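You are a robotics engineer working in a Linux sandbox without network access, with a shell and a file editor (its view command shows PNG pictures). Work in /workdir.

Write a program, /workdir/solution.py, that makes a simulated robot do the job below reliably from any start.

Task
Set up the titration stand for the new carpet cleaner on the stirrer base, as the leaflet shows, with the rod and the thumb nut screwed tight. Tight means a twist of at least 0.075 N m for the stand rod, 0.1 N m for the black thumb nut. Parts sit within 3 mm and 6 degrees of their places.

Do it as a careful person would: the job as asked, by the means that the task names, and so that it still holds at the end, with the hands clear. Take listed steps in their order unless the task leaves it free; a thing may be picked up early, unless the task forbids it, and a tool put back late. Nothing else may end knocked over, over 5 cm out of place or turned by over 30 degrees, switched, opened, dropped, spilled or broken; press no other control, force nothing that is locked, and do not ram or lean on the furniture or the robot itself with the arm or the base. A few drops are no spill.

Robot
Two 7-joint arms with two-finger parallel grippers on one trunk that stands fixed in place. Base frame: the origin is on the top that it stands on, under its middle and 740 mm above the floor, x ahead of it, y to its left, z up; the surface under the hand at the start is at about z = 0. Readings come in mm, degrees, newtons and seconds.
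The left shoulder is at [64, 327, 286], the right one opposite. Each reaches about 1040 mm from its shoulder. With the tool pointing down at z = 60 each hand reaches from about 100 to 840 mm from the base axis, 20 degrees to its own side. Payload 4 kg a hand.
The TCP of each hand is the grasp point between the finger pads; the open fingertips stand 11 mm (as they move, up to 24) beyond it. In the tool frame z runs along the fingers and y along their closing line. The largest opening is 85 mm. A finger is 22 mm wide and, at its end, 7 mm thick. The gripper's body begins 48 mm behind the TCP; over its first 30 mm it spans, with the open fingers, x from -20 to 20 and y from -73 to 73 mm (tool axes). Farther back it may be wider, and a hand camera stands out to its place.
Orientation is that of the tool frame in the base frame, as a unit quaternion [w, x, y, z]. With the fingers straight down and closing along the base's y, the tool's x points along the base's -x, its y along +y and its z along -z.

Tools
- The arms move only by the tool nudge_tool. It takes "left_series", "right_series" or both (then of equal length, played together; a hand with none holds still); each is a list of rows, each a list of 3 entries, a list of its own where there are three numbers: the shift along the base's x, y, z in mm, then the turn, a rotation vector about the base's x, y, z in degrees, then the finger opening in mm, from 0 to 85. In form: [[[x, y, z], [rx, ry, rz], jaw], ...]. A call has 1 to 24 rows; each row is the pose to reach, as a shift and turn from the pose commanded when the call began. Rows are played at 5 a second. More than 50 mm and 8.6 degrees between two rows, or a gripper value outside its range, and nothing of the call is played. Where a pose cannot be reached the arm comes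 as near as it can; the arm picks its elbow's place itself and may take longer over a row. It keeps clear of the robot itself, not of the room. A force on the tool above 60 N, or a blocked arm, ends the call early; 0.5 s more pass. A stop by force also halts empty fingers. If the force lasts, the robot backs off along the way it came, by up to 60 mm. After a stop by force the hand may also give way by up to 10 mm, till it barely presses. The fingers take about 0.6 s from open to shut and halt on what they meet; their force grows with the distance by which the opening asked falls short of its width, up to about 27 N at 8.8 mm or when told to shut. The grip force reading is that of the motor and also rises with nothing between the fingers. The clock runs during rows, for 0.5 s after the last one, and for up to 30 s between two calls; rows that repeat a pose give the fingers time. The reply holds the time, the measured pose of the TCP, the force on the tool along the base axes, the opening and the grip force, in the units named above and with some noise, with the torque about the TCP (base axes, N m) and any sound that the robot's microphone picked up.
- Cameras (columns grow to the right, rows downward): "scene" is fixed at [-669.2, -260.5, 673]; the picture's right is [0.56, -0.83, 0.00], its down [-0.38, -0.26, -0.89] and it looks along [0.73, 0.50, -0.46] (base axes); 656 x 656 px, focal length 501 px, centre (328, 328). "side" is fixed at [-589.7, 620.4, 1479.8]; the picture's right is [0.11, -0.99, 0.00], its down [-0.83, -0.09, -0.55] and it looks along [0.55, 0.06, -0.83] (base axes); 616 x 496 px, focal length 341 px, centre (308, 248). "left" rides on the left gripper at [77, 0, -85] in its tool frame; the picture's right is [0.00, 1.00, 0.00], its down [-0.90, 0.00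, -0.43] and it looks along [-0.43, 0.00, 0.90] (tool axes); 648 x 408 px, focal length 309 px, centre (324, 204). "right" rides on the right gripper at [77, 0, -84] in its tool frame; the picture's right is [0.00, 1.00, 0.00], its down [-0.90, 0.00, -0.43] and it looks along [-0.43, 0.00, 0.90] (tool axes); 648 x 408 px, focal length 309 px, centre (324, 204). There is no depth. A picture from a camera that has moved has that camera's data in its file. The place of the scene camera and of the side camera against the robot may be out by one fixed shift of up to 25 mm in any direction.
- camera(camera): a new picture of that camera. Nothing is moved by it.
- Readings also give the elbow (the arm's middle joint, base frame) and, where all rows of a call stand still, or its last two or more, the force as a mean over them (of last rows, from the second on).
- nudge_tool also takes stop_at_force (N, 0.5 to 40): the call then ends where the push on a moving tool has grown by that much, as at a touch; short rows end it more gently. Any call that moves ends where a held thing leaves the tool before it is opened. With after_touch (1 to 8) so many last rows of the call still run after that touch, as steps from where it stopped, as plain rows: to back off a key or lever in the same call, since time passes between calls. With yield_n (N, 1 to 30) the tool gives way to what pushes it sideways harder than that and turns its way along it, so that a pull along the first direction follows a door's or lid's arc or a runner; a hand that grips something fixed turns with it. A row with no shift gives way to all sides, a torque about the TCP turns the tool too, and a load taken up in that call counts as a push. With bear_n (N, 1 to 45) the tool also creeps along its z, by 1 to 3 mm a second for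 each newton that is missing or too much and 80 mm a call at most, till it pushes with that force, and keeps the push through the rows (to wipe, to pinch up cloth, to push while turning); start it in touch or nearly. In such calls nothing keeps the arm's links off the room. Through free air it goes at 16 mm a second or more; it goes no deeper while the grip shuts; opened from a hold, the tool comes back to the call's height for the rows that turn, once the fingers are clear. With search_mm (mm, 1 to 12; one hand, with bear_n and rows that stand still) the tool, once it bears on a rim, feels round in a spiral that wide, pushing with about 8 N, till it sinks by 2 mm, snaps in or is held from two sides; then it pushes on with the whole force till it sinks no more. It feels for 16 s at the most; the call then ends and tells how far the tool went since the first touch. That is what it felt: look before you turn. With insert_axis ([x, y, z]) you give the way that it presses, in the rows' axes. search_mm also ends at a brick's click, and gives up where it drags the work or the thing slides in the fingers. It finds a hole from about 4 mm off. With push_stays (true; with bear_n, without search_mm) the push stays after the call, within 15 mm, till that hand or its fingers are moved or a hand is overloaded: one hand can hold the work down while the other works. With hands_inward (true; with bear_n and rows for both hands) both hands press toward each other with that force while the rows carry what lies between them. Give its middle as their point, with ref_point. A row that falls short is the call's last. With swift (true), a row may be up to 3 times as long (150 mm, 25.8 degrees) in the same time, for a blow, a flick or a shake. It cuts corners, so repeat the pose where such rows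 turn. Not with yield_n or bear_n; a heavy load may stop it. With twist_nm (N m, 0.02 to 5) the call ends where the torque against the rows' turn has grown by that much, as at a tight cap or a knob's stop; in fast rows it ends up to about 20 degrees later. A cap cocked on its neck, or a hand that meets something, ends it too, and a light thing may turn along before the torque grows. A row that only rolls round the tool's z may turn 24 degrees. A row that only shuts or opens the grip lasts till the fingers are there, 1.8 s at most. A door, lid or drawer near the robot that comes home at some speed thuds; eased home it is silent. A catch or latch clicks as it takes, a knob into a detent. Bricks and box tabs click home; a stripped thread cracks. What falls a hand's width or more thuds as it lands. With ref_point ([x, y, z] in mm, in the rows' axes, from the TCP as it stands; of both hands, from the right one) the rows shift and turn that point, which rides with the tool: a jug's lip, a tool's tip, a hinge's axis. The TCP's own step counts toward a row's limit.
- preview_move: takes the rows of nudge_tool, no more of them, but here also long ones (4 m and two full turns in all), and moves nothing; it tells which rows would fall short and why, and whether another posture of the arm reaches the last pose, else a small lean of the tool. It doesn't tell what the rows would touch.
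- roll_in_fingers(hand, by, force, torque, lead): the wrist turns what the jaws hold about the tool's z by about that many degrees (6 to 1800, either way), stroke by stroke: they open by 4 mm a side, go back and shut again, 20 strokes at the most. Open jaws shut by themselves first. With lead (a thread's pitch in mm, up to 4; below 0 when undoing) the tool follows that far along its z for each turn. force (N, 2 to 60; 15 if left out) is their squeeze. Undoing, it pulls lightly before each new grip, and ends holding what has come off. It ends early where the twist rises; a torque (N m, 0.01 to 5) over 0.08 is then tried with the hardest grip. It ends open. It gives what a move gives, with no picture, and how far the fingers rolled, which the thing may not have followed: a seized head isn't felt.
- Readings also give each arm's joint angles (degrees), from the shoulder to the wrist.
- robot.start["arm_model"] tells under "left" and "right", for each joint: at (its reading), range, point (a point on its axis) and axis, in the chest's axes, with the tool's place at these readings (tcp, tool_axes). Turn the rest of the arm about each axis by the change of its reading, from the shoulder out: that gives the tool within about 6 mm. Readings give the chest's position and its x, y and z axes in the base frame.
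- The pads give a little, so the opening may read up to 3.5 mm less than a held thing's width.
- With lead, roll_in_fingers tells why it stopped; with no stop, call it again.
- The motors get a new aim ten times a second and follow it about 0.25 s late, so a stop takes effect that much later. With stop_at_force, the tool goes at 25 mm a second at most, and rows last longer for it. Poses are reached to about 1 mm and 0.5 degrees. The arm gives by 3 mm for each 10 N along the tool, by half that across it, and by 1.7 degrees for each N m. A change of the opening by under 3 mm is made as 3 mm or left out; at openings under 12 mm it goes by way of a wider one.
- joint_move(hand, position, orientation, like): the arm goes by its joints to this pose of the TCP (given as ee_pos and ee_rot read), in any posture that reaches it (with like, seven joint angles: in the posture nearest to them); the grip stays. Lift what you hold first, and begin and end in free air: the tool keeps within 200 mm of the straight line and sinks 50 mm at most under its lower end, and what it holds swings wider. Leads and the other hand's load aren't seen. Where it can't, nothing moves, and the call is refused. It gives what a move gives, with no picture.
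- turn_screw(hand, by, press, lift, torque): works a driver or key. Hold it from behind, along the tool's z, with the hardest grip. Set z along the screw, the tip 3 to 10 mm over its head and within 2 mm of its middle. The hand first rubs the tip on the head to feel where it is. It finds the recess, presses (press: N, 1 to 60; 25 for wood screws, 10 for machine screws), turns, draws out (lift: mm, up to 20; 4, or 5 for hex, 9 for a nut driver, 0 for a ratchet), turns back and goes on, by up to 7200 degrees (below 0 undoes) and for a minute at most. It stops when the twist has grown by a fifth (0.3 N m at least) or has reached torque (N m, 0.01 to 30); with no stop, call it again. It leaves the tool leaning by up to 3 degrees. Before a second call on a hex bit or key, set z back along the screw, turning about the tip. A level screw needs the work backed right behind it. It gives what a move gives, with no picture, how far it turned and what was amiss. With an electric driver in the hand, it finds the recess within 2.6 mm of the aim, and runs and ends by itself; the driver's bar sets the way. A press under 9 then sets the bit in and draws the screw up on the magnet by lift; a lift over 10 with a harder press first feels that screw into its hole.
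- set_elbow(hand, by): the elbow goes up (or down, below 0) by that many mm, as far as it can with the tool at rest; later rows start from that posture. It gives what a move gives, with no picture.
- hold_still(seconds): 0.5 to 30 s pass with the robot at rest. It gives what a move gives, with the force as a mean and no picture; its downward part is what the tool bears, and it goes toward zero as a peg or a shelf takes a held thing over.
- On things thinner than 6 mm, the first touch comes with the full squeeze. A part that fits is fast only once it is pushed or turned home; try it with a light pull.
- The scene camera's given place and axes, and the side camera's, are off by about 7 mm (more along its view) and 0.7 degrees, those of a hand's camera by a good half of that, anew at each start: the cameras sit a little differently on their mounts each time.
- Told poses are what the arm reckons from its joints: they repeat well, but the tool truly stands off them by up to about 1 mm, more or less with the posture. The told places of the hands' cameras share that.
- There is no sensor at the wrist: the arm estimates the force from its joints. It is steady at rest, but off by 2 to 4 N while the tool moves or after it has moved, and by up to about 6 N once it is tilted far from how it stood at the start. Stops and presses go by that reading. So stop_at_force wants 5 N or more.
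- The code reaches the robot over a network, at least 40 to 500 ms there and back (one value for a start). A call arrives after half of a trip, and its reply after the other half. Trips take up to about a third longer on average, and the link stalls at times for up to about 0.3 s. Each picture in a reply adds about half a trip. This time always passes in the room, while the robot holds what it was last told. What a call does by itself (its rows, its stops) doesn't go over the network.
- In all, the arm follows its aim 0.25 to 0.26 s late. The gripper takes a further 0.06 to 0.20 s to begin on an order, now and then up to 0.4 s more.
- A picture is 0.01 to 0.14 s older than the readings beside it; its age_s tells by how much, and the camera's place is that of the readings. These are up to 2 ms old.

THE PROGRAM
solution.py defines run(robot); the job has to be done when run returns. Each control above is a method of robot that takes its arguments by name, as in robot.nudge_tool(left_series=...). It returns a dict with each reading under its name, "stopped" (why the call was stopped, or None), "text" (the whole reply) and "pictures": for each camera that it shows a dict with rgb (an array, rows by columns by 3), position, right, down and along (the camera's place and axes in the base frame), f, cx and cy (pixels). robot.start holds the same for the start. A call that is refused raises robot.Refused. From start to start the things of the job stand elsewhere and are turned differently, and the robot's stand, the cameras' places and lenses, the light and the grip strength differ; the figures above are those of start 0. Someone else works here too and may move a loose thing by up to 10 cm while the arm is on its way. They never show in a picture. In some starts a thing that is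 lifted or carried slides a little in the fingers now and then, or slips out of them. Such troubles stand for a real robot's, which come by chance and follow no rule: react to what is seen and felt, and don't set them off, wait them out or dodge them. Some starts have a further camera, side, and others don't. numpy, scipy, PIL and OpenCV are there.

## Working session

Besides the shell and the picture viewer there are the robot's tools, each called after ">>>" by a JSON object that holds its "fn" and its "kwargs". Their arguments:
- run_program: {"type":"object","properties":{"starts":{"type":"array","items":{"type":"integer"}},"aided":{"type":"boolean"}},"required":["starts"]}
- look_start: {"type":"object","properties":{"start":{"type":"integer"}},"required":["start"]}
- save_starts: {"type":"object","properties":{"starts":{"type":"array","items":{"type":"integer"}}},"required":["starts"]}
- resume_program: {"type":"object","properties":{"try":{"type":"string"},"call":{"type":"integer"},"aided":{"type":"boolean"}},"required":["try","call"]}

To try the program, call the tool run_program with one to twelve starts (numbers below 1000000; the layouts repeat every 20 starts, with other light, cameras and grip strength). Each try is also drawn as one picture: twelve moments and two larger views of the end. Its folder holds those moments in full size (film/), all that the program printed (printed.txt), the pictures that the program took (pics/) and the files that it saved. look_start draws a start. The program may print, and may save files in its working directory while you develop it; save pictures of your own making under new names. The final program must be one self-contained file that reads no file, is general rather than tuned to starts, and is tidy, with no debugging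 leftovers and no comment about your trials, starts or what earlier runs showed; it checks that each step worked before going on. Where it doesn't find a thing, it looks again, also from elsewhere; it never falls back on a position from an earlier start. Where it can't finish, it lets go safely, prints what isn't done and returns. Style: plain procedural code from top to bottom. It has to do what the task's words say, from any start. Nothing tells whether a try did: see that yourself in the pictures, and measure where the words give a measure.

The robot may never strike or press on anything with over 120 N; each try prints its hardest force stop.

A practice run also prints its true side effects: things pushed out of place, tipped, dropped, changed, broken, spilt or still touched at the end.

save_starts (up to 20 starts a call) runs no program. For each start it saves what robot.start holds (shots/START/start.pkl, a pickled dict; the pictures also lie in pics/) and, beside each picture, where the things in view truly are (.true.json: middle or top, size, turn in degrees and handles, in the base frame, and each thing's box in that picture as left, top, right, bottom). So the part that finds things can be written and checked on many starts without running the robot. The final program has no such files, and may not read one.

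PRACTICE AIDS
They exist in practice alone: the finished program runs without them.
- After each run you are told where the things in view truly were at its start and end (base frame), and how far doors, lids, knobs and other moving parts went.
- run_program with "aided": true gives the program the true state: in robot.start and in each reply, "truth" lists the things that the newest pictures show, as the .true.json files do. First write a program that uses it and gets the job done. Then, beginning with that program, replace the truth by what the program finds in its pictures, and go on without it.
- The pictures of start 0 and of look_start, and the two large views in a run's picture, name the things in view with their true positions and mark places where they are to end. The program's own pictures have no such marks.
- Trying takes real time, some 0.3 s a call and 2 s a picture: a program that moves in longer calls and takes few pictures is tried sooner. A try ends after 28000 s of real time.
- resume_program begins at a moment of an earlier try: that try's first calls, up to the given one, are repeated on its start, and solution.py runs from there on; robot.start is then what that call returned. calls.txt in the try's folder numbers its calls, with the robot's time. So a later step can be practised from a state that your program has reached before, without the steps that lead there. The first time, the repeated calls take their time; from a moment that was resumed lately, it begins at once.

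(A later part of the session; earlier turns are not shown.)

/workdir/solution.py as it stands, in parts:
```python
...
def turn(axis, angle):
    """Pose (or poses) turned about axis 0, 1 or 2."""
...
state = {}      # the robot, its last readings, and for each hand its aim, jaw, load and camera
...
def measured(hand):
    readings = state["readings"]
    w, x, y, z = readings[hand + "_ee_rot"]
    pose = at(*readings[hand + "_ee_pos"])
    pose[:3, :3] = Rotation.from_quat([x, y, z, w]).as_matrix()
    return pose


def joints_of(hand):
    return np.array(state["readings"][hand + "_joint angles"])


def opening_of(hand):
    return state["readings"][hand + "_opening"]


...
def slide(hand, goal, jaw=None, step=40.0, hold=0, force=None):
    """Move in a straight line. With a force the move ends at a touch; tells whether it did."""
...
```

>>> {"fn": "run_program", "kwargs": {"starts": [0,1,2,3,4,5,6,7,8,9], "aided": true}}

```text
start 0: the program ran to its end; ended at 707 s after 312 calls; force stops 0; side effects: none; picture: runs/017_start0/film.png
truly, at the start (base frame, mm): titration beaker middle [290.0, 344.0, 41.0], turned 122.0 degrees; large stir bar middle [372.0, 148.0, 4.0], turned 110.0 degrees; long red spacer middle [371.0, 444.0, 41.0], turned 64.0 degrees; short black spacer middle [314.0, 195.0, 25.0], turned 165.0 degrees; electrode head middle [516.0, 259.0, 10.0], turned -11.0 degrees; plug-head pH electrode middle [42.0, -177.0, 77.0], turned -135.0 degrees; temperature probe middle [7.0, -212.0, 78.0], turned -135.0 degrees; short burette middle [116.0, -109.0, 140.0], turned -135.0 degrees; burette arm middle [420.0, 76.0, 6.0], turned -88.0 degrees; burette funnel middle [78.0, -141.0, 98.0], turned -135.0 degrees;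 green cleaner vial middle [601.0, 325.0, 33.0], turned 134.0 degrees; yellow cleaner vial middle [572.0, 177.0, 33.0], turned -90.0 degrees; stand rod middle [148.0, -71.0, 98.0], turned -135.0 degrees; black thumb nut middle [44.0, -81.0, 10.0], turned 110.0 degrees; leaflet middle [576.0, -6.0, 133.0], turned -135.0 degrees; titration stirrer base middle [222.0, 68.0, 75.0], turned -135.0 degrees
truly, at the end (base frame, mm): titration beaker middle [290.0, 344.0, 41.0], turned 122.0 degrees; large stir bar middle [192.0, 96.0, 49.0], turned 114.0 degrees; long red spacer middle [371.0, 444.0, 41.0], turned 64.0 degrees; short black spacer middle [264.0, 33.0, 195.0], turned 90.0 degrees; electrode head middle [230.0, 73.0, 161.0], turned -138.0 degrees; plug-head pH electrode middle [308.0, 278.0, 8.0], turned -47.0 degrees; temperature probe middle [23.0, 130.0, 7.0], turned 78.0 degrees; short burette middle [220.0, 0.0, 54.0], turned 169.0 degrees; burette arm middle [233.0, 48.0, 208.0], turned -113.0 degrees; burette funnel middle [-79.0, 185.0, 11.0], turned -46.0 degrees; green cleaner vial middle [205.0, 167.0, 78.0], turned 169.0 degrees; yellow cleaner vial middle [127.0, 80.0, 78.0], turned 138.0 degrees; stand rod middle [264.0, 34.0, 141.0], turned 29.0 degrees; black thumb nut middle [44.0, -81.0, 10.0], turned 110.0 degrees
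truly, parts that move: light switch rocker turns from -7 (shut) to 7 (open) degrees: 7 at the start, 7 to 7 on the way, 7 at the end
TROUBLE stand rod the left hand did not get where it was sent
TROUBLE long red spacer the left arm finds no free way
TROUBLE beaker the left arm finds no free way
TROUBLE electrode head the left hand did not get where it was sent
TROUBLE short black spacer the right hand did not get where it was sent
TROUBLE thumb nut no grip on the thumb nut was found

start 1: the program ran to its end; ended at 311 s after 128 calls; force stops 0; side effects: ti beaker is still touched; picture: runs/017_start1/film.png
truly, at the start (base frame, mm): titration beaker middle [462.0, 296.0, 41.0], turned -43.0 degrees; large stir bar middle [428.0, -28.0, 4.0], turned -89.0 degrees; long red spacer middle [351.0, 208.0, 41.0], turned 2.0 degrees; short black spacer middle [178.0, 370.0, 25.0], turned 97.0 degrees; electrode head middle [366.0, 100.0, 10.0], turned -100.0 degrees; plug-head pH electrode middle [355.0, -445.0, 77.0], turned -90.0 degrees; temperature probe middle [355.0, -495.0, 78.0], turned -90.0 degrees; short burette middle [359.0, -345.0, 140.0], turned -90.0 degrees; burette arm middle [479.0, -135.0, 6.0], turned 0.0 degrees; burette funnel middle [355.0, -395.0, 98.0], turned -90.0 degrees; green cleaner vial middle [349.0, 383.0, 33.0], turned 58.0 degrees; yellow cleaner vial middle [285.0, 176.0, 33.0], turned -52.0 degrees; stand rod middle [355.0, -295.0, 98.0], turned -90.0 degrees; black thumb nut middle [433.0, -396.0, 10.0], turned 83.0 degrees; leaflet middle [618.0, -4.0, 133.0], turned -89.0 degrees; titration stirrer base middle [308.0, -145.0, 75.0], turned -90.0 degrees
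truly, at the end (base frame, mm): titration beaker middle [299.0, -151.0, 86.0], turned -94.0 degrees; large stir bar middle [428.0, -28.0, 4.0], turned -89.0 degrees; long red spacer middle [389.0, -157.0, 86.0], turned 60.0 degrees; short black spacer middle [178.0, 370.0, 25.0], turned 97.0 degrees; electrode head middle [366.0, 100.0, 10.0], turned -100.0 degrees; plug-head pH electrode middle [355.0, -445.0, 77.0], turned -90.0 degrees; temperature probe middle [355.0, -495.0, 78.0], turned -90.0 degrees; short burette middle [359.0, -345.0, 140.0], turned -90.0 degrees; burette arm middle [479.0, -135.0, 6.0], turned 0.0 degrees; burette funnel middle [355.0, -395.0, 98.0], turned -90.0 degrees; yellow cleaner vial middle [285.0, 176.0, 33.0], turned -52.0 degrees; stand rod middle [388.0, -156.0, 141.0], turned -175.0 degrees; black thumb nut middle [433.0, -396.0, 10.0], turned 83.0 degrees; titration stirrer base middle [312.0, -151.0, 75.0], turned -94.0 degrees; leaflet middle [618.0, -4.0, 133.0], turned -89.0 degrees
TROUBLE stand rod the right hand did not get where it was sent
TROUBLE beaker the left hand did not get where it was sent

start 2: the program ran to its end; ended at 297 s after 125 calls; force stops 0; side effects: ti beaker is still touched; picture: runs/017_start2/film.png
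truly, at the start (base frame, mm): titration beaker middle [365.0, 334.0, 41.0], turned 12.0 degrees; large stir bar middle [305.0, 44.0, 4.0], turned -113.0 degrees; long red spacer middle [151.0, 350.0, 41.0], turned -112.0 degrees; short black spacer middle [487.0, 271.0, 25.0], turned 32.0 degrees; electrode head middle [143.0, 167.0, 10.0], turned 117.0 degrees; plug-head pH electrode middle [355.0, -395.0, 77.0], turned -90.0 degrees; temperature probe middle [355.0, -445.0, 78.0], turned -90.0 degrees; short burette middle [359.0, -295.0, 140.0], turned -90.0 degrees; burette arm middle [442.0, 61.0, 6.0], turned -159.0 degrees; burette funnel middle [355.0, -345.0, 98.0], turned -90.0 degrees; green cleaner vial middle [373.0, 264.0, 33.0], turned 178.0 degrees; yellow cleaner vial middle [355.0, 405.0, 33.0], turned 38.0 degrees; stand rod middle [355.0, -245.0, 98.0], turned -90.0 degrees; black thumb nut middle [220.0, -259.0, 10.0], turned 174.0 degrees; leaflet middle [616.0, 75.0, 133.0], turned -90.0 degrees; titration stirrer base middle [308.0, -95.0, 75.0], turned -90.0 degrees
truly, at the end (base frame, mm): titration beaker middle [295.0, -96.0, 86.0], turned -91.0 degrees; large stir bar middle [305.0, 44.0, 4.0], turned -113.0 degrees; long red spacer middle [384.0, -95.0, 86.0], turned -165.0 degrees; short black spacer middle [487.0, 271.0, 25.0], turned 32.0 degrees; electrode head middle [143.0, 167.0, 10.0], turned 117.0 degrees; plug-head pH electrode middle [355.0, -395.0, 77.0], turned -90.0 degrees; temperature probe middle [355.0, -445.0, 78.0], turned -90.0 degrees; short burette middle [359.0, -295.0, 140.0], turned -90.0 degrees; burette arm middle [442.0, 61.0, 6.0], turned -159.0 degrees; burette funnel middle [355.0, -345.0, 98.0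], turned -90.0 degrees; green cleaner vial middle [373.0, 264.0, 33.0], turned 178.0 degrees; yellow cleaner vial middle [355.0, 405.0, 33.0], turned 38.0 degrees; stand rod middle [385.0, -95.0, 141.0], turned 40.0 degrees; black thumb nut middle [220.0, -259.0, 10.0], turned 174.0 degrees; titration stirrer base middle [309.0, -95.0, 75.0], turned -90.0 degrees; leaflet middle [616.0, 75.0, 133.0], turned -90.0 degrees
truly, parts that move: light switch rocker turns from -7 (shut) to 7 (open) degrees: 7 at the start, 7 to 7 on the way, 7 at the end
TROUBLE stand rod the right hand did not get where it was sent
TROUBLE beaker the left hand did not get where it was sent

start 3: the program ran to its end; ended at 314 s after 121 calls; force stops 0; side effects: none; picture: runs/017_start3/film.png
truly, at the start (base frame, mm): titration beaker middle [190.0, 270.0, 41.0], turned -31.0 degrees; long red spacer middle [151.0, -18.0, 41.0], turned 149.0 degrees; short black spacer middle [221.0, 67.0, 25.0], turned -95.0 degrees; electrode head middle [341.0, 166.0, 10.0], turned -69.0 degrees; plug-head pH electrode middle [355.0, -445.0, 77.0], turned -90.0 degrees; temperature probe middle [355.0, -495.0, 78.0], turned -90.0 degrees; short burette middle [359.0, -345.0, 140.0], turned -90.0 degrees; burette arm middle [376.0, 8.0, 6.0], turned 80.0 degrees; burette funnel middle [355.0, -395.0, 98.0], turned -90.0 degrees; green cleaner vial middle [555.0, 332.0, 33.0], turned 135.0 degrees; yellow cleaner vial middle [373.0, 264.0, 33.0], turned -115.0 degrees; stand rod middle [355.0, -295.0, 98.0], turned -90.0 degrees; black thumb nut middle [268.0, -417.0, 10.0], turned -120.0 degrees; leaflet middle [616.0, 25.0, 133.0], turned -90.0 degrees; tissue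 box middle [615.0, -685.0, 85.0], turned -78.0 degrees; titration stirrer base middle [308.0, -145.0, 75.0], turned -90.0 degrees
truly, at the end (base frame, mm): titration beaker middle [179.0, 184.0, 30.0], turned -4.0 degrees; large stir bar middle [252.0, 142.0, 4.0], turned -134.0 degrees; long red spacer middle [386.0, -145.0, 86.0], turned -76.0 degrees; short black spacer middle [221.0, 67.0, 25.0], turned -95.0 degrees; electrode head middle [341.0, 166.0, 10.0], turned -69.0 degrees; plug-head pH electrode middle [355.0, -445.0, 77.0], turned -90.0 degrees; temperature probe middle [355.0, -495.0, 78.0], turned -90.0 degrees; short burette middle [359.0, -345.0, 140.0], turned -90.0 degrees; burette arm middle [376.0, 8.0, 6.0], turned 80.0 degrees; burette funnel middle [355.0, -395.0, 98.0], turned -90.0 degrees; green cleaner vial middle [555.0, 332.0, 33.0], turned 135.0 degrees; yellow cleaner vial middle [373.0, 264.0, 33.0], turned -115.0 degrees; stand rod middle [385.0, -145.0, 141.0], turned 55.0 degrees; black thumb nut middle [268.0, -417.0, 10.0], turned -120.0 degrees
truly, parts that move: light switch rocker turns from -7 (shut) to 7 (open) degrees: 7 at the start, 7 to 7 on the way, 7 at the end
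TROUBLE stand rod the right hand did not get where it was sent
TROUBLE beaker the right hand did not get where it was sent

start 4: the program crashed; ended at 564 s after 276 calls; force stops 0; side effects: none; picture: runs/017_start4/film.png
truly, at the start (base frame, mm): titration beaker middle [516.0, 360.0, 41.0], turned -72.0 degrees; large stir bar middle [283.0, 248.0, 4.0], turned -7.0 degrees; long red spacer middle [112.0, 239.0, 41.0], turned 73.0 degrees; short black spacer middle [401.0, 505.0, 25.0], turned 59.0 degrees; electrode head middle [476.0, 165.0, 10.0], turned -50.0 degrees; plug-head pH electrode middle [42.0, -177.0, 77.0], turned -135.0 degrees; temperature probe middle [7.0, -212.0, 78.0], turned -135.0 degrees; short burette middle [116.0, -109.0, 140.0], turned -135.0 degrees; burette arm middle [230.0, 402.0, 6.0], turned 21.0 degrees; burette funnel middle [78.0, -141.0, 98.0], turned -135.0 degrees; green cleaner vial middle [464.0, 410.0, 33.0], turned 59.0 degrees; yellow cleaner vial middle [311.0, 190.0, 33.0], turned -48.0 degrees; stand rod middle [149.0, -71.0, 98.0], turned -135.0 degrees; black thumb nut middle [355.0, -13.0, 10.0], turned 61.0 degrees; leaflet middle [559.0, -29.0, 133.0], turned -135.0 degrees; titration stirrer base middle [222.0, 68.0, 75.0], turned -135.0 degrees
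truly, at the end (base frame, mm): titration beaker middle [195.0, 96.0, 86.0], turned -132.0 degrees; long red spacer middle [337.0, 3.0, 11.0], turned 46.0 degrees; short black spacer middle [262.0, 34.0, 167.0], turned -107.0 degrees; electrode head middle [225.0, 70.0, 135.0], turned -133.0 degrees; plug-head pH electrode middle [200.0, 113.0, 131.0], turned -115.0 degrees; temperature probe middle [179.0, 91.0, 132.0], turned -72.0 degrees; short burette middle [213.0, 78.0, 192.0], turned -148.0 degrees; burette arm middle [238.0, 59.0, 200.0], turned 47.0 degrees; burette funnel middle [78.0, -141.0, 98.0], turned -135.0 degrees; green cleaner vial middle [464.0, 410.0, 33.0], turned 59.0 degrees; yellow cleaner vial middle [311.0, 190.0, 33.0], turned -48.0 degrees; stand rod middle [262.0, 34.0, 140.0], turned -117.0 degrees; black thumb nut middle [262.0, 34.0, 226.0], turned -131.0 degrees; titration stirrer base middle [206.0, 87.0, 75.0], turned -133.0 degrees; leaflet middle [559.0, -29.0, 133.0], turned -135.0 degrees
truly, parts that move: light switch rocker turns from -7 (shut) to 7 (open) degrees: 7 at the start, 7 to 7 on the way, 7 at the end
TROUBLE stand rod the left hand did not get where it was sent
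TROUBLE thumb nut the left hand did not get where it was sent
TROUBLE funnel the left arm finds no free way
TROUBLE yellow vial the left arm finds no free way
TROUBLE green vial the left arm finds no free way
Traceback (most recent call last):
  File "solution.py", line 785, in run
    park(hand)
    ~~~~^^^^^^
  File "solution.py", line 506, in park
    travel(hand, pose, 0.0)
    ~~~~~~^^^^^^^^^^^^^^^^^
  File "solution.py", line 478, in travel
    raise Trouble(f"the {hand} arm finds no free way")
<run_path>.Trouble: the left arm finds no free way

start 5: the program ran to its end; ended at 261 s after 113 calls; force stops 0; side effects: none; picture: runs/017_start5/film.png
truly, at the start (base frame, mm): titration beaker middle [458.0, 469.0, 41.0], turned -128.0 degrees; large stir bar middle [627.0, 311.0, 4.0], turned 52.0 degrees; long red spacer middle [521.0, 170.0, 41.0], turned 73.0 degrees; short black spacer middle [437.0, 574.0, 25.0], turned 67.0 degrees; electrode head middle [664.0, 470.0, 10.0], turned 159.0 degrees; plug-head pH electrode middle [184.0, -35.0, 77.0], turned -135.0 degrees; temperature probe middle [149.0, -71.0, 78.0], turned -135.0 degrees; short burette middle [258.0, 32.0, 140.0], turned -135.0 degrees; burette arm middle [370.0, 18.0, 6.0], turned -146.0 degrees; burette funnel middle [219.0, 0.0, 98.0], turned -135.0 degrees; green cleaner vial middle [252.0, 428.0, 33.0], turned 156.0 degrees; yellow cleaner vial middle [563.0, 356.0, 33.0], turned -151.0 degrees; stand rod middle [290.0, 71.0, 98.0], turned -135.0 degrees; black thumb nut middle [205.0, 247.0, 10.0], turned 176.0 degrees; titration stirrer base middle [363.0, 210.0, 75.0], turned -135.0 degrees; leaflet middle [700.0, 113.0, 133.0], turned -135.0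 degrees
truly, at the end (base frame, mm): titration beaker middle [458.0, 469.0, 41.0], turned -128.0 degrees; long red spacer middle [521.0, 170.0, 41.0], turned 73.0 degrees; short black spacer middle [437.0, 574.0, 25.0], turned 67.0 degrees; electrode head middle [664.0, 470.0, 10.0], turned 159.0 degrees; plug-head pH electrode middle [442.0, 276.0, 55.0], turned -143.0 degrees; temperature probe middle [467.0, 248.0, 7.0], turned -120.0 degrees; short burette middle [258.0, 32.0, 140.0], turned -135.0 degrees; burette arm middle [370.0, 18.0, 6.0], turned -146.0 degrees; burette funnel middle [219.0, 0.0, 98.0], turned -135.0 degrees; green cleaner vial middle [252.0, 428.0, 33.0], turned 156.0 degrees; yellow cleaner vial middle [563.0, 356.0, 33.0], turned -151.0 degrees; stand rod middle [397.0, 136.0, 142.0], turned -18.0 degrees; black thumb nut middle [205.0, 247.0, 10.0], turned 176.0 degrees; titration stirrer base middle [353.0, 199.0, 75.0], turned -145.0 degrees; leaflet middle [700.0, 113.0, 133.0], turned -135.0 degrees; tissue box middle [198.0, -389.0, 85.0], turned -123.0 degrees
truly, parts that move: light switch rocker turns from -7 (shut) to 7 (open) degrees: 7 at the start, 7 to 7 on the way, 7 at the end
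TROUBLE stand rod the left hand did not get where it was sent
TROUBLE long red spacer the left arm finds no free way
TROUBLE beaker the left arm finds no free way
TROUBLE stir bar the left arm finds no free way
TROUBLE electrode head the left arm finds no free way
TROUBLE pH electrode the left hand did not get where it was sent

start 6: the program crashed; ended at 460 s after 196 calls; force stops 0; side effects: none; picture: runs/017_start6/film.png
truly, at the start (base frame, mm): titration beaker middle [348.0, 436.0, 41.0], turned 48.0 degrees; large stir bar middle [582.0, 454.0, 4.0], turned -69.0 degrees; long red spacer middle [484.0, 510.0, 41.0], turned -90.0 degrees; short black spacer middle [668.0, 640.0, 25.0], turned 72.0 degrees; electrode head middle [580.0, 329.0, 10.0], turned 58.0 degrees; plug-head pH electrode middle [184.0, -35.0, 77.0], turned -135.0 degrees; temperature probe middle [149.0, -71.0, 78.0], turned -135.0 degrees; short burette middle [258.0, 32.0, 140.0], turned -135.0 degrees; burette arm middle [483.0, 279.0, 6.0], turned -116.0 degrees; burette funnel middle [219.0, 0.0, 98.0], turned -135.0 degrees; green cleaner vial middle [688.0, 347.0, 33.0], turned 78.0 degrees; yellow cleaner vial middle [710.0, 504.0, 33.0], turned -37.0 degrees; stand rod middle [290.0, 71.0, 98.0], turned -135.0 degrees; black thumb nut middle [493.0, 116.0, 10.0], turned 6.0 degrees; titration stirrer base middle [363.0, 210.0, 75.0], turned -135.0 degrees; leaflet middle [700.0, 113.0, 133.0], turned -135.0 degrees
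truly, at the end (base frame, mm): titration beaker middle [348.0, 436.0, 41.0], turned 48.0 degrees; large stir bar middle [582.0, 454.0, 4.0], turned -69.0 degrees; long red spacer middle [484.0, 510.0, 41.0], turned -90.0 degrees; short black spacer middle [396.0, 137.0, 70.0], turned 21.0 degrees; electrode head middle [580.0, 329.0, 10.0], turned 58.0 degrees; plug-head pH electrode middle [352.0, 227.0, 112.0], turned 25.0 degrees; temperature probe middle [129.0, 215.0, 7.0], turned 82.0 degrees; short burette middle [441.0, 164.0, 53.0], turned -100.0 degrees; burette arm middle [361.0, 145.0, 95.0], turned -103.0 degrees; burette funnel middle [219.0, 0.0, 98.0], turned -135.0 degrees; green cleaner vial middle [688.0, 347.0, 33.0], turned 78.0 degrees; yellow cleaner vial middle [710.0, 504.0, 33.0], turned -37.0 degrees; stand rod middle [396.0, 138.0, 140.0], turned -159.0 degrees; black thumb nut middle [396.0, 138.0, 227.0], turned -179.0 degrees; titration stirrer base middle [352.0, 201.0, 75.0], turned -145.0 degrees; leaflet middle [700.0, 113.0, 133.0], turned -135.0 degrees
truly, parts that move: light switch rocker turns from -7 (shut) to 7 (open) degrees: 7 at the start, 7 to 7 on the way, 7 at the end
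TROUBLE stand rod the left hand did not get where it was sent
TROUBLE long red spacer the left arm finds no free way
TROUBLE beaker the left arm finds no free way
TROUBLE stir bar the left arm finds no free way
TROUBLE electrode head the left arm finds no free way
TROUBLE thumb nut the left hand did not get where it was sent
TROUBLE funnel the left arm finds no free way
TROUBLE yellow vial the left arm finds no free way
TROUBLE green vial the left arm finds no free way
Traceback (most recent call last):
  File "solution.py", line 785, in run
    park(hand)
    ~~~~^^^^^^
  File "solution.py", line 506, in park
    travel(hand, pose, 0.0)
    ~~~~~~^^^^^^^^^^^^^^^^^
  File "solution.py", line 478, in travel
    raise Trouble(f"the {hand} arm finds no free way")
<run_path>.Trouble: the left arm finds no free way

start 7: the program crashed; ended at 406 s after 195 calls; force stops 0; side effects: none; picture: runs/017_start7/film.png
truly, at the start (base frame, mm): titration beaker middle [795.0, 418.0, 41.0], turned -164.0 degrees; long red spacer middle [562.0, 180.0, 41.0], turned -38.0 degrees; short black spacer middle [708.0, 388.0, 25.0], turned -166.0 degrees; electrode head middle [532.0, 317.0, 10.0], turned -179.0 degrees; plug-head pH electrode middle [184.0, -35.0, 77.0], turned -135.0 degrees; temperature probe middle [149.0, -71.0, 78.0], turned -135.0 degrees; short burette middle [258.0, 32.0, 140.0], turned -135.0 degrees; burette arm middle [378.0, 428.0, 6.0], turned 57.0 degrees; burette funnel middle [219.0, 0.0, 98.0], turned -135.0 degrees; green cleaner vial middle [622.0, 395.0, 33.0], turned 44.0 degrees; yellow cleaner vial middle [611.0, 462.0, 33.0], turned -119.0 degrees; stand rod middle [290.0, 71.0, 98.0], turned -135.0 degrees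; black thumb nut middle [381.0, 33.0, 10.0], turned -86.0 degrees; titration stirrer base middle [363.0, 210.0, 75.0], turned -135.0 degrees; leaflet middle [700.0, 113.0, 133.0], turned -135.0 degrees
truly, at the end (base frame, mm): titration beaker middle [795.0, 418.0, 41.0], turned -164.0 degrees; large stir bar middle [184.0, 176.0, 4.0], turned 161.0 degrees; long red spacer middle [562.0, 180.0, 41.0], turned -38.0 degrees; short black spacer middle [397.0, 136.0, 70.0], turned 178.0 degrees; electrode head middle [532.0, 317.0, 10.0], turned -179.0 degrees; plug-head pH electrode middle [384.0, 521.0, 8.0], turned 147.0 degrees; temperature probe middle [386.0, 208.0, 59.0], turned -101.0 degrees; short burette middle [474.0, 132.0, 40.0], turned -77.0 degrees; burette arm middle [392.0, 101.0, 95.0], turned 171.0 degrees; burette funnel middle [219.0, 0.0, 98.0], turned -135.0 degrees; green cleaner vial middle [622.0, 395.0, 33.0], turned 44.0 degrees; yellow cleaner vial middle [611.0, 462.0, 33.0], turned -119.0 degrees; stand rod middle [397.0, 136.0, 141.0], turned -52.0 degrees; black thumb nut middle [397.0, 136.0, 227.0], turned 77.0 degrees; titration stirrer base middle [353.0, 199.0, 75.0], turned -145.0 degrees; leaflet middle [700.0, 113.0, 133.0], turned -135.0 degrees
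truly, parts that move: light switch rocker turns from -7 (shut) to 7 (open) degrees: 7 at the start, 7 to 7 on the way, 7 at the end
TROUBLE stand rod the left hand did not get where it was sent
TROUBLE long red spacer the left arm finds no free way
TROUBLE beaker the left arm finds no free way
TROUBLE stir bar the left arm finds no free way
TROUBLE electrode head the left arm finds no free way
TROUBLE thumb nut the left hand did not get where it was sent
TROUBLE funnel the left arm finds no free way
TROUBLE yellow vial the left arm finds no free way
TROUBLE green vial the left arm finds no free way
Traceback (most recent call last):
  File "solution.py", line 785, in run
    park(hand)
    ~~~~^^^^^^
  File "solution.py", line 506, in park
    travel(hand, pose, 0.0)
    ~~~~~~^^^^^^^^^^^^^^^^^
  File "solution.py", line 478, in travel
    raise Trouble(f"the {hand} arm finds no free way")
<run_path>.Trouble: the left arm finds no free way

start 8: the program ran to its end; ended at 841 s after 329 calls; force stops 0; side effects: ti funnel on the floor; picture: runs/017_start8/film.png
truly, at the start (base frame, mm): titration beaker middle [343.0, 226.0, 41.0], turned -93.0 degrees; long red spacer middle [401.0, 353.0, 41.0], turned 13.0 degrees; short black spacer middle [195.0, 235.0, 25.0], turned -173.0 degrees; electrode head middle [494.0, 176.0, 10.0], turned -159.0 degrees; plug-head pH electrode middle [42.0, -177.0, 77.0], turned -135.0 degrees; temperature probe middle [7.0, -212.0, 78.0], turned -135.0 degrees; short burette middle [116.0, -109.0, 140.0], turned -135.0 degrees; burette arm middle [420.0, 472.0, 6.0], turned -111.0 degrees; burette funnel middle [78.0, -141.0, 98.0], turned -135.0 degrees; green cleaner vial middle [597.0, 200.0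, 33.0], turned -1.0 degrees; yellow cleaner vial middle [673.0, 278.0, 33.0], turned 119.0 degrees; stand rod middle [149.0, -71.0, 98.0], turned -135.0 degrees; black thumb nut middle [374.0, 18.0, 10.0], turned 152.0 degrees; leaflet middle [545.0, -42.0, 133.0], turned -136.0 degrees; titration stirrer base middle [222.0, 68.0, 75.0], turned -135.0 degrees; light switch rocker middle [838.0, 82.0, 453.0], turned to 7.0 degrees (shut -7.0, open 7.0)
truly, at the end (base frame, mm): titration beaker middle [195.0, 97.0, 86.0], turned -130.0 degrees; large stir bar middle [108.0, 3.0, 4.0], turned 48.0 degrees; long red spacer middle [295.0, -33.0, 11.0], turned -124.0 degrees; short black spacer middle [263.0, 36.0, 167.0], turned -149.0 degrees; electrode head middle [225.0, 70.0, 135.0], turned -131.0 degrees; plug-head pH electrode middle [199.0, 112.0, 131.0], turned 39.0 degrees; temperature probe middle [178.0, 90.0, 132.0], turned -168.0 degrees; short burette middle [215.0, 80.0, 193.0], turned -129.0 degrees; burette arm middle [238.0, 60.0, 200.0], turned -133.0 degrees; burette funnel middle [1147.0, 1594.0, -729.0], turned 83.0 degrees; green cleaner vial middle [205.0, 169.0, 78.0], turned -117.0 degrees; yellow cleaner vial middle [126.0, 84.0, 78.0], turned 47.0 degrees; stand rod middle [263.0, 36.0, 141.0], turned 88.0 degrees; black thumb nut middle [352.0, 34.0, 10.0], turned 175.0 degrees; leaflet middle [545.0, -42.0, 133.0], turned -136.0 degrees
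truly, parts that move: light switch rocker turns from -7 (shut) to 7 (open) degrees: 7 at the start, 7 to 7 on the way, 7 at the end
TROUBLE stand rod the left hand did not get where it was sent
TROUBLE stir bar no grip on the stir bar was found

start 9: the program crashed; ended at 477 s after 205 calls; force stops 0; side effects: none; picture: runs/017_start9/film.png
truly, at the start (base frame, mm): titration beaker middle [430.0, 585.0, 41.0], turned -162.0 degrees; large stir bar middle [479.0, 27.0, 4.0], turned 169.0 degrees; long red spacer middle [669.0, 458.0, 41.0], turned -42.0 degrees; short black spacer middle [491.0, 351.0, 25.0], turned -52.0 degrees; electrode head middle [561.0, 280.0, 10.0], turned -130.0 degrees; plug-head pH electrode middle [184.0, -35.0, 77.0], turned -135.0 degrees; temperature probe middle [149.0, -71.0, 78.0], turned -135.0 degrees; short burette middle [258.0, 32.0, 140.0], turned -135.0 degrees; burette arm middle [305.0, 405.0, 6.0], turned 11.0 degrees; burette funnel middle [219.0, 0.0, 98.0], turned -135.0 degrees; green cleaner vial middle [501.0, 417.0, 33.0], turned -139.0 degrees; yellow cleaner vial middle [650.0, 306.0, 33.0], turned -56.0 degrees; stand rod middle [290.0, 71.0, 98.0], turned -135.0 degrees; black thumb nut middle [160.0, 140.0, 10.0], turned -119.0 degrees; titration stirrer base middle [363.0, 210.0, 75.0], turned -135.0 degrees; leaflet middle [753.0, 171.0, 133.0], turned -134.0 degrees
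truly, at the end (base frame, mm): titration beaker middle [430.0, 585.0, 41.0], turned -162.0 degrees; long red spacer middle [669.0, 458.0, 41.0], turned -42.0 degrees; short black spacer middle [397.0, 133.0, 70.0], turned 34.0 degrees; electrode head middle [561.0, 280.0, 10.0], turned -130.0 degrees; plug-head pH electrode middle [468.0, 399.0, 8.0], turned -30.0 degrees; temperature probe middle [111.0, 256.0, 7.0], turned -109.0 degrees; short burette middle [437.0, 155.0, 53.0], turned -104.0 degrees; burette arm middle [366.0, 151.0, 95.0], turned -121.0 degrees; burette funnel middle [219.0, 0.0, 98.0], turned -135.0 degrees; green cleaner vial middle [501.0, 417.0, 33.0], turned -139.0 degrees; yellow cleaner vial middle [650.0, 306.0, 33.0], turned -56.0 degrees; stand rod middle [397.0, 134.0, 140.0], turned 167.0 degrees; black thumb nut middle [397.0, 134.0, 227.0], turned 97.0 degrees; titration stirrer base middle [353.0, 197.0, 75.0], turned -146.0 degrees; leaflet middle [753.0, 171.0, 133.0], turned -134.0 degrees; tissue box middle [198.0, -389.0, 85.0], turned -123.0 degrees
truly, parts that move: light switch rocker turns from -7 (shut) to 7 (open) degrees: 7 at the start, 7 to 7 on the way, 7 at the end
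TROUBLE stand rod the left hand did not get where it was sent
TROUBLE long red spacer the left arm finds no free way
TROUBLE beaker the left arm finds no free way
TROUBLE stir bar the left arm finds no free way
TROUBLE electrode head the left arm finds no free way
TROUBLE thumb nut the left hand did not get where it was sent
TROUBLE funnel the left arm finds no free way
TROUBLE yellow vial the left arm finds no free way
TROUBLE green vial the left arm finds no free way
Traceback (most recent call last):
  File "solution.py", line 785, in run
    park(hand)
    ~~~~^^^^^^
  File "solution.py", line 506, in park
    travel(hand, pose, 0.0)
    ~~~~~~^^^^^^^^^^^^^^^^^
  File "solution.py", line 478, in travel
    raise Trouble(f"the {hand} arm finds no free way")
<run_path>.Trouble: the left arm finds no free way
```

```bash
ls /workdir/runs | tail -10
```

```text
017_start0
017_start1
017_start2
017_start3
017_start4
017_start5
017_start6
017_start7
017_start8
017_start9
```

```bash
cd /workdir/runs; for s in 2 5; do echo == $s; cut -c1-220 017_start$s/log.txt | head -24; done; for s in 0 1 3 4 6 7 8 9; do grep -m2 -e roll -e TROUB 017_start$s/log.txt | cut -c1-200; done; sed -n 78,100p 017_start5/calls.txt | tr '\n' ';'
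```

```text
== 2
  32.6 skip survey
  68.4 missing []
 143.0 plan stand rod right tilt 0.0 cost 2.0 [16. 16.] (np.float64(0.0), np.float64(0.0)) 106.0 91.0
 167.0   load gripped stand rod op 12.0 F [-0.1, -1.4, 1.5] [ 0. -0.  0.] dyaw 0 [([355.0, -245.0, 98.0], -90.0, 0, [6.0, 189.0])]
 169.2   load lifted stand rod op 12.0 F [-0.1, -1.0, -3.4] [ 0.45  0.54 -0.9 ] dyaw 0 [([355.0, -245.0, 204.0], -90.0, 0, [112.0, 295.0])]
 172.8   load over stand rod op 12.0 F [1.4, -1.9, -2.2] [-0.33  0.02 -0.1 ] dyaw -0 [([385.0, -95.0, 228.0], -120.0, 0, [136.0, 319.0])]
 172.8 err [ 0.    0.1   0.   -0.08 -0.14  0.13]
 177.7 down stand rod short 6.1 [-1.2, -0.6, 1.2] [0.2 0.1]
 180.7 SEAT stand rod [0.  0.1 6. ] yaw -30 [([385.0, -95.0, 143.0], -120.0, 0, [51.0, 234.0])]
 180.7 screw stand rod right 1.358921618867726 28.159677024262777
 228.2 roll 560.0 4 None [-0.1 -0.1  3.9] [ 70.7  24.   48.2 105.4 -20.3  59.8 -94.7] [0.27, 0.0, -0.12] []
 232.6 TROUBLE stand rod the right hand did not get where it was sent
 232.6 plan long red spacer right tilt 36.0 cost 7.3 [17.  6.] (np.float64(0.0), np.float64(0.0)) 100.0 201.0
 250.3   load gripped long red spacer op 24.1 F [0.2, -1.2, -0.4] [0. 0. 0.] dyaw 0 [([151.0, 350.0, 41.0], -112.0, 0, [0.0, 81.0])]
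 252.3   load lifted long red spacer op 24.1 F [0.5, -1.0, -1.2] [-1.07  0.28  0.  ] dyaw 0 [([150.0, 350.0, 140.0], -112.0, 0, [100.0, 181.0])]
 256.1   load over long red spacer op 24.1 F [1.0, 0.1, 0.2] [0.05 0.46 0.31] dyaw -1 [([385.0, -95.0, 287.0], -166.0, 0, [246.0, 328.0])]
 256.1 err [ 0.39 -0.43 -0.15 -0.21 -0.02 -0.05]
 265.5 down long red spacer short -0.1 [0.3, -1.2, 1.3] [-0.   0.2]
 269.2 SEAT long red spacer [ 0.  -0.9  0. ] yaw -75 [([384.0, -95.0, 86.0], -165.0, 0, [45.0, 126.0])]
 269.2 plan beaker left tilt 0.0 cost 1.8 [32. 18.] (np.float64(0.0), np.float64(0.0)) 100.0 56.0
 286.2   load gripped beaker op 60.5 F [-2.9, 3.1, 0.2] [ 0.  1. -0.] dyaw -1 [([365.0, 335.0, 41.0], 11.0, 0, [0.0, 81.0])]
 288.2   load lifted beaker op 60.5 F [-2.4, 2.4, -2.2] [ 0.47 -0.23 -0.  ] dyaw -1 [([365.0, 334.0, 140.0], 11.0, 0, [100.0, 181.0])]
 293.9   load over beaker op 60.5 F [-0.5, 3.5, -0.5] [0.66 0.24 0.4 ] dyaw -1 [([295.0, -95.0, 141.0], -91.0, 0, [101.0, 182.0])]
 293.9 err [-0.1   0.   -0.38 -0.15 -0.06  0.23]
== 5
  50.7 skip survey
  50.7 skip survey
  58.1 skip survey
  58.1 missing []
  74.4 skip cal a place is out of the right hand's reach
 121.3 plan stand rod left tilt 0.0 cost 2.0 [16. 16.] (np.float64(0.0), np.float64(0.0)) 106.0 91.0
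 140.9   load gripped stand rod op 12.2 F [0.2, 1.2, 1.6] [ 0. -0.  0.] dyaw 0 [([290.0, 71.0, 98.0], -135.0, 0, [6.0, 189.0])]
 142.8   load lifted stand rod op 12.2 F [0.2, 0.3, -2.5] [0.52 0.04 0.4 ] dyaw 0 [([290.0, 71.0, 204.0], -135.0, 0, [113.0, 296.0])]
 146.3   load over stand rod op 12.2 F [-0.8, -0.8, -1.8] [0.51 0.19 0.1 ] dyaw 0 [([418.0, 156.0, 228.0], -60.0, 0, [136.0, 319.0])]
 146.3 err [ 0.02  0.08 -0.3   0.14  0.08 -0.13]
 150.9 down stand rod short 5.7 [0.4, -0.7, 1.9] [-0.3 -0. ]
 153.4 SEAT stand rod [ 0.   -0.53  6.  ] yaw 75 [([417.0, 156.0, 143.0], -60.0, 0, [51.0, 234.0])]
 153.4 screw stand rod left 1.3536122396289305 28.159677024262812
 198.9 roll 560.0 4 None [-0.6 -0.2  4.3] [ -9.2  27.3 -50.1 103.8  24.2  60.4  89.7] [-0.15, -0.01, 0.26] []
 203.2 TROUBLE stand rod the left hand did not get where it was sent
 203.2 plan long red spacer right tilt -24.0 cost 6.0 [26.  6.] (np.float64(0.0), np.float64(0.0)) 100.0 201.0
 203.2 TROUBLE long red spacer the left arm finds no free way
 203.2 plan beaker left tilt 0.0 cost 1.6 [44. 18.] (np.float64(0.0), np.float64(0.0)) 100.0 56.0
 204.9 TROUBLE beaker the left arm finds no free way
 204.9 plan stir bar right tilt -36.0 cost 5.4 [20. 12.] (np.float64(0.0), np.float64(0.0)) 111.0 49.0
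 204.9 TROUBLE stir bar the left arm finds no free way
 204.9 plan electrode head left tilt 0.0 cost 2.4 [49. 11.] (np.float64(0.0), np.float64(0.0)) 105.0 121.0
 206.1 TROUBLE electrode head the left arm finds no free way
 206.1 plan temperature probe left tilt 0.0 cost 1.5 [16. 41.] (np.float64(0.0), np.float64(0.0)) 101.0 65.0
 201.2 roll 560.0 4 None [-0.3  0.9  4.7] [ 16.8  26.6 -54.1 106.3  25.   59.9  89. ] [-0.09, 0.09, 0.14] []
 205.6 TROUBLE stand rod the left hand did not get where it was sent
 218.5 roll 560.0 4 None [-0.7 -0.6  4.9] [  66.1   19.9   48.2  110.3  -17.7   57.6 -104.9] [-0.09, 0.15, 0.07] []
 222.7 TROUBLE stand rod the right hand did not get where it was sent
 219.7 roll 560.0 4 None [0.5 1.  3.6] [  66.4   20.3   48.3  110.1  -17.7   57.4 -105.3] [-0.08, 0.22, -0.03] []
 223.9 TROUBLE stand rod the right hand did not get where it was sent
 191.5 roll 560.0 4 None [-0.2  0.6  4. ] [ 16.8  26.8 -54.4 106.4  25.4  59.8  88.9] [-0.25, 0.03, 0.18] []
 195.8 TROUBLE stand rod the left hand did not get where it was sent
 218.9 roll 560.0 4 None [-0.2 -0.   4.4] [ -9.7  27.5 -50.7 103.7  24.3  60.5  89.9] [0.28, 0.05, -0.07] []
 223.5 TROUBLE stand rod the left hand did not get where it was sent
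 196.6 roll 560.0 4 None [-0.4  0.5  3.7] [ -9.8  27.3 -50.2 103.9  23.9  60.   90.4] [0.31, 0.15, -0.11] []
 200.9 TROUBLE stand rod the left hand did not get where it was sent
 232.0 roll 560.0 4 None [-0.8  0.4  3.1] [ 17.2  26.6 -53.9 106.5  25.3  59.6  88.9] [-0.32, -0.05, -0.04] []
 236.8 TROUBLE stand rod the left hand did not get where it was sent
 213.3 roll 560.0 4 None [-0.8  0.1  3.8] [ -9.3  27.2 -50.4 104.1  24.7  60.1  89.4] [-0.02, 0.0, 0.09] []
 217.8 TROUBLE stand rod the left hand did not get where it was sent
78 198.9 s roll_in_fingers;79 203.2 s nudge_tool;80 204.9 s nudge_tool;81 206.1 s nudge_tool;82 207.9 s nudge_tool;83 217.0 s joint_move;84 219.8 s joint_move;85 219.9 s camera;86 220.8 s nudge_tool;87 220.9 s camera;88 223.3 s nudge_tool;89 224.9 s nudge_tool;90 224.9 s camera;91 226.8 s nudge_tool;92 226.8 s camera;93 228.8 s joint_move;94 232.0 s joint_move;95 232.1 s camera;96 235.5 s nudge_tool;97 236.9 s nudge_tool;98 238.1 s nudge_tool;99 238.2 s camera;100 239.6 s joint_move;
```

```bash
cd /workdir; grep -h -e SEAT -e down -e SEARCH -e roll -e MOVED -e shifted -e "not in view" -e plan -e TROUB runs/017_start4/log.txt runs/017_start8/log.txt | sed 's/np.float64//g' | cut -c1-170; cat dev/src/*.py - > solution.py <<'E'
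def run(robot):
    state.update(robot=robot, readings=robot.start, clutter=85.0)
    hand='left'
    state[hand] = dict(aim=measured(hand), jaw=22.0, load=None)
    print(measured(hand), opening_of(hand))
    try: slide(hand, measured(hand) @ turn(2,-140))
    except Trouble: print(state['readings']['text'][:900])
    print(measured(hand), joints_of(hand))
E
```

```text
 117.5 plan stand rod left tilt 0.0 cost 2.0 [16. 16.] ((0.0), (0.0)) 106.0 91.0
 143.6 down stand rod short 5.6 [-0.3, 0.9, -0.7] [-0.3  0.3]
 146.2 SEAT stand rod [ 0.   -0.53  6.  ] yaw 45 [([276.0, 14.0, 143.0], -90.0, 0, [51.0, 234.0])]
 191.5 roll 560.0 4 None [-0.2  0.6  4. ] [ 16.8  26.8 -54.4 106.4  25.4  59.8  88.9] [-0.25, 0.03, 0.18] []
 195.8 TROUBLE stand rod the left hand did not get where it was sent
 195.8 plan long red spacer right tilt -24.0 cost 6.5 [15.  6.] ((0.0), (0.0)) 100.0 201.0
 219.5   shifted stand rod [-14.38  20.38   5.  ] [([262.0, 34.0, 141.0], 78.0, 0, [50.0, 233.0])]
 219.5   shifted stand [-15.84  19.16   0.  ] [([206.0, 87.0, 75.0], -133.0, 0, [0.0, 151.0])]
 243.7 down long red spacer short 0.7 [0.6, -0.7, 1.2] [0.5 0.1]
 247.2 SEAT long red spacer [-25.38  67.62 -49.  ] yaw 134 [([329.0, 7.0, 25.0], 1.0, 69, [-4.0, 54.0])]
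 247.2 plan beaker left tilt 0.0 cost 1.8 [44. 18.] ((0.0), (0.0)) 100.0 56.0
 256.7   shifted long red spacer [ 66.76 -27.55 -49.  ] [([329.0, 7.0, 25.0], 1.0, 69, [-4.0, 54.0])]
 272.4 down beaker short -0.2 [0.5, 0.5, 0.8] [-0.1 -0.2]
 274.7 SEAT beaker [0.24 0.05 0.  ] yaw 0 [([196.0, 96.0, 86.0], -133.0, 0, [45.0, 126.0])]
 274.7 plan stir bar right tilt -12.0 cost 9.7 [18.  2.] ((0.0), (0.0)) 111.0 49.0
 305.0 SEAT stir bar [-1.18  0.1   0.  ] yaw -180 [([197.0, 97.0, 53.0], 47.0, 0, [49.0, 57.0])]
 305.0 plan electrode head left tilt 0.0 cost 2.9 [49.  9.] ((0.0), (0.0)) 105.0 126.0
 334.6 down electrode head short 0.8 [0.4, 0.8, 1.2] [ 0.3 -0.5]
 337.5 SEAT electrode head [ 0.16 -0.54 -5.  ] yaw 0 [([224.0, 70.0, 135.0], -133.0, 3, [121.0, 150.0])]
 337.5 plan temperature probe left tilt -12.0 cost 3.3 [15. 15.] ((0.0), (0.0)) 101.0 101.0
 364.6 down temperature probe short -0.4 [0.0, 0.2, 3.3] [ 0.1 -0.7]
 367.5 SEAT temperature probe [0.04 0.64 0.  ] yaw 135 [([180.0, 90.0, 130.0], 2.0, 0, [66.0, 194.0])]
 367.5 plan pH electrode left tilt 0.0 cost 2.6 [16. 15.] ((0.0), (0.0)) 101.0 101.0
 395.8 down pH electrode short -0.0 [0.3, -0.1, 1.1] [ 0.4 -0.3]
 398.8 SEAT pH electrode [0.11 0.26 0.  ] yaw 0 [([200.0, 112.0, 129.0], -133.0, 0, [62.0, 196.0])]
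 398.8 plan short black spacer left tilt 0.0 cost 4.0 [47.  6.] ((0.0), (0.0)) 100.0 106.0
 422.1 down short black spacer short -3.4 [0.8, 0.7, 3.8] [ 0.3 -0.3]
 425.0 SEAT short black spacer [ 0.57  0.2  -3.  ] yaw 44 [([262.0, 34.0, 168.0], -89.0, 1, [143.0, 192.0])]
 425.0 plan burette left tilt 0.0 cost 0.9 [43. 43.] ((0.0), (0.0)) 63.0 63.0
 446.6 down burette short -0.1 [-0.5, 0.3, 1.8] [ 0.5 -0.2]
 449.1 SEAT burette [-1.02  2.06  0.  ] yaw 0 [([215.0, 80.0, 192.0], -133.0, 2, [110.0, 275.0])]
 449.1 plan burette arm right tilt -12.0 cost 2.4 [60. 21.] ((0.0), (0.0)) 109.0 96.0
 475.5 down burette arm short 78.3 [0.5, 0.9, -0.7] [0.  0.7]
 479.8 down burette arm short -0.8 [1.2, -0.5, -1.4] [0.2 0.7]
 482.3 SEAT burette arm [-0.66  0.97 -4.  ] yaw -180 [([237.0, 59.0, 200.0], 47.0, 3, [191.0, 209.0])]
 482.3 plan thumb nut left tilt 0.0 cost 6.4 [6. 7.] ((0.0), (0.0)) 100.0 47.0
 508.6 down thumb nut short 10.1 [1.0, -1.5, -1.6] [ 0.3 -0.2]
 510.7 SEAT thumb nut [ 0.57  0.2  11.  ] yaw -158 [([262.0, 34.0, 228.0], 69.0, 0, [218.0, 238.0])]
 556.5 roll 560.0 4 None [-0.5 -0.5  7.9] [ 11.   19.2 -57.9 105.6  18.4  64.9  92.7] [0.07, 0.03, -0.08] []
 560.7 TROUBLE thumb nut the left hand did not get where it was sent
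 560.7 plan funnel left tilt 0.0 cost 2.2 [12. 18.] ((0.0), (0.0)) 49.0 49.0
 561.9 TROUBLE funnel the left arm finds no free way
 561.9 plan yellow vial right tilt -12.0 cost 2.5 [40. 17.] ((0.0), (0.0)) 100.0 63.0
 561.9 TROUBLE yellow vial the left arm finds no free way
 561.9 plan green vial left tilt 24.0 cost 4.3 [39. 16.] ((0.0), (0.0)) 100.0 63.0
 563.7 TROUBLE green vial the left arm finds no free way
 147.7 plan stand rod left tilt 0.0 cost 2.0 [16. 16.] ((0.0), (0.0)) 106.0 91.0
 181.8 down stand rod short 5.9 [-1.6, 0.5, 0.9] [0.3 0.3]
 185.2 SEAT stand rod [ 0.   -0.53  6.  ] yaw 45 [([276.0, 14.0, 143.0], -90.0, 0, [51.0, 234.0])]
 232.0 roll 560.0 4 None [-0.8  0.4  3.1] [ 17.2  26.6 -53.9 106.5  25.3  59.6  88.9] [-0.32, -0.05, -0.04] []
 236.8 TROUBLE stand rod the left hand did not get where it was sent
 236.8 plan long red spacer right tilt -24.0 cost 5.9 [44.  6.] ((0.0), (0.0)) 100.0 201.0
 261.3   shifted stand rod [-13.38  22.38   5.  ] [([263.0, 36.0, 141.0], 77.0, 0, [50.0, 233.0])]
 261.3   shifted stand [-14.84  20.16   0.  ] [([207.0, 88.0, 75.0], -133.0, 0, [0.0, 151.0])]
 287.0 down long red spacer short 0.3 [-0.8, -0.3, 2.8] [-0.7 -0.2]
 291.4 SEAT long red spacer [ 28.48  69.98 -50.  ] yaw 9 [([295.0, -33.0, 11.0], -124.0, 90, [-5.0, 27.0])]
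 291.4 plan beaker right tilt 0.0 cost 1.7 [44. 18.] ((0.0), (0.0)) 100.0 56.0
 297.0   shifted long red spacer [ 31.76 -68.55 -50.  ] [([295.0, -33.0, 11.0], -124.0, 90, [-5.0, 27.0])]
 315.4 down beaker short 0.0 [1.0, -1.8, 0.0] [-0.1  0.3]
 318.6 SEAT beaker [-0.49 -0.63  0.  ] yaw 0 [([197.0, 98.0, 86.0], -133.0, 0, [45.0, 126.0])]
 318.6 TROUBLE stir bar no grip on the stir bar was found
 318.6 plan electrode head left tilt 0.0 cost 2.9 [24.  9.] ((0.0), (0.0)) 105.0 126.0
 356.6 down electrode head short 0.4 [0.7, 1.6, 1.2] [ 0.2 -0.2]
 360.3 SEAT electrode head [ 0.89  0.14 -5.  ] yaw 0 [([225.0, 70.0, 135.0], -133.0, 3, [121.0, 150.0])]
 360.3 plan temperature probe left tilt -12.0 cost 3.3 [15. 15.] ((0.0), (0.0)) 101.0 101.0
 395.0 down temperature probe short -0.0 [0.1, 0.6, 0.1] [ 0.4 -0.7]
 398.5 SEAT temperature probe [ 0.72 -0.09  0.  ] yaw 135 [([180.0, 91.0, 130.0], 2.0, 0, [66.0, 194.0])]
 398.5 plan pH electrode left tilt 0.0 cost 2.6 [16. 15.] ((0.0), (0.0)) 101.0 101.0
 434.9 down pH electrode short 0.2 [-0.5, -0.4, 0.5] [ 0.1 -0.3]
 438.4 SEAT pH electrode [0.11 0.26 0.  ] yaw 0 [([201.0, 113.0, 129.0], -133.0, 0, [62.0, 196.0])]
 438.4 plan short black spacer right tilt 0.0 cost 4.6 [21.  6.] ((0.0), (0.0)) 100.0 106.0
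 474.9 down short black spacer short -2.9 [-0.8, -1.2, 3.9] [-0.2  0.4]
 478.4 SEAT short black spacer [-0.16 -0.48 -4.  ] yaw -15 [([263.0, 36.0, 167.0], -148.0, 2, [142.0, 192.0])]
 478.4 plan burette left tilt 0.0 cost 0.9 [43. 43.] ((0.0), (0.0)) 63.0 63.0
 516.3 down burette short 0.0 [0.0, -0.1, 1.9] [-0.  -0.6]
 519.5 SEAT burette [0.99 3.45 0.  ] yaw 7 [([216.0, 79.0, 192.0], -126.0, 3, [110.0, 275.0])]
 519.5 plan burette arm left tilt 0.0 cost 1.9 [60. 12.] ((0.0), (0.0)) 109.0 96.0
 547.7 down burette arm short 78.2 [-0.4, 0.1, 1.1] [ 0.6 -0.9]
 549.2 down burette arm short 77.6 [-0.5, -0.2, -0.4] [-0.  -0.4]
 567.5 SEARCH [-1.3 -0.6 -1.1]
 569.6 down burette arm short 58.9 [-0.7, 1.5, -0.3] [-1.9 -0.4]
 587.5 SEARCH [ 11.  -4. -13.]
 588.9 down burette arm short 45.8 [0.9, 0.1, 0.3] [ 9.  -4.7]
 608.2 SEARCH [-2.   1.5 -6.2]
 611.4 SEAT burette arm [-2.56  7.4  25.  ] yaw -3 [([244.0, 57.0, 244.0], -136.0, 21, [220.0, 268.0])]
 611.4 plan thumb nut left tilt 0.0 cost 3.7 [24.  7.] ((0.0), (0.0)) 100.0 47.0
 617.8   shifted burette arm [ 7.16 -3.17 25.  ] [([244.0, 57.0, 244.0], -136.0, 21, [220.0, 268.0])]
 636.4 down thumb nut short 28.6 [0.6, 0.2, 0.9] [ 1.2 -1.9]
 637.9 down thumb nut short 28.7 [0.5, 0.3, -0.1] [ 0.9 -0.5]
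 651.4 SEARCH [ 6.2  1.7 -1.4]
 652.9 down thumb nut short 27.3 [0.4, 0.8, 0.8] [7.2 0.9]
 671.2 SEARCH [ 4.4 -1.5 -2.5]
 672.7 down thumb nut short 24.9 [1.3, 0.2, 0.9] [11.9 -0.7]
 691.1 SEARCH [ 2.2 -5.4 -2.6]
 694.7 SEAT thumb nut [ -59.4    65.97 -207.  ] yaw -52 [([352.0, 34.0, 10.0], 175.0, 0, [0.0, 20.0])]
 715.0 roll 18.0 2 the twist at the wrist rose to the torque asked for [ 1.9 -0.7 29.7] [ 50.   10.   -5.5 103.5   0.6  66.7  14.4] [-0.27, 0.0, -0.01] []
 716.6 SEAT thumb nut [ -59.4    65.97 -207.  ] yaw -52 [([352.0, 34.0, 10.0], 175.0, 0, [0.0, 20.0])]
 716.6 plan funnel left tilt 0.0 cost 2.2 [12. 18.] ((0.0), (0.0)) 49.0 49.0
 724.0   shifted burette [ 0.21 -6.34  0.  ] [([215.0, 77.0, 193.0], -108.0, 6, [110.0, 276.0])]
 724.0   shifted burette arm [-5. -6.  0.] [([239.0, 51.0, 244.0], -130.0, 21, [220.0, 268.0])]
 724.0   shifted thumb nut [  88.76   -1.55 -207.  ] [([352.0, 34.0, 10.0], 175.0, 0, [0.0, 20.0])]
 744.0 down funnel short 0.3 [0.3, 1.1, 1.3] [ 0.7 -0.7]
 746.9 SEAT funnel [-1817.12  -475.54 -1001.  ] yaw 146 [([1102.0, 1738.0, -724.0], 13.0, 79, [-747.0, -702.0])]
 746.9 plan yellow vial left tilt 12.0 cost 2.6 [40. 17.] ((0.0), (0.0)) 100.0 63.0
 753.4   shifted burette arm [ -1.   9. -29.] [([238.0, 60.0, 200.0], -133.0, 3, [191.0, 209.0])]
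 753.4   shifted funnel [  981.49  1488.27 -1009.  ] [([1192.0, 1573.0, -729.0], -139.0, 67, [-755.0, -702.0])]
 755.4   shifted funnel [-45.  21.  -4.] [([1147.0, 1594.0, -729.0], 83.0, 67, [-759.0, -698.0])]
 778.4 down yellow vial short -0.2 [0.6, 0.2, 1.5] [0.3 0. ]
 781.5 SEAT yellow vial [-0.23  0.39  0.  ] yaw -180 [([126.0, 84.0, 78.0], 47.0, 0, [45.0, 111.0])]
 781.5 plan green vial right tilt 12.0 cost 3.5 [30. 18.] ((0.0), (0.0)) 100.0 63.0
 831.7 down green vial short 1.5 [-0.9, -0.5, 1.6] [-0.1 -0.2]
 835.2 SEAT green vial [0.52 0.2  0.  ] yaw 16 [([205.0, 169.0, 78.0], -117.0, 0, [45.0, 111.0])]
```

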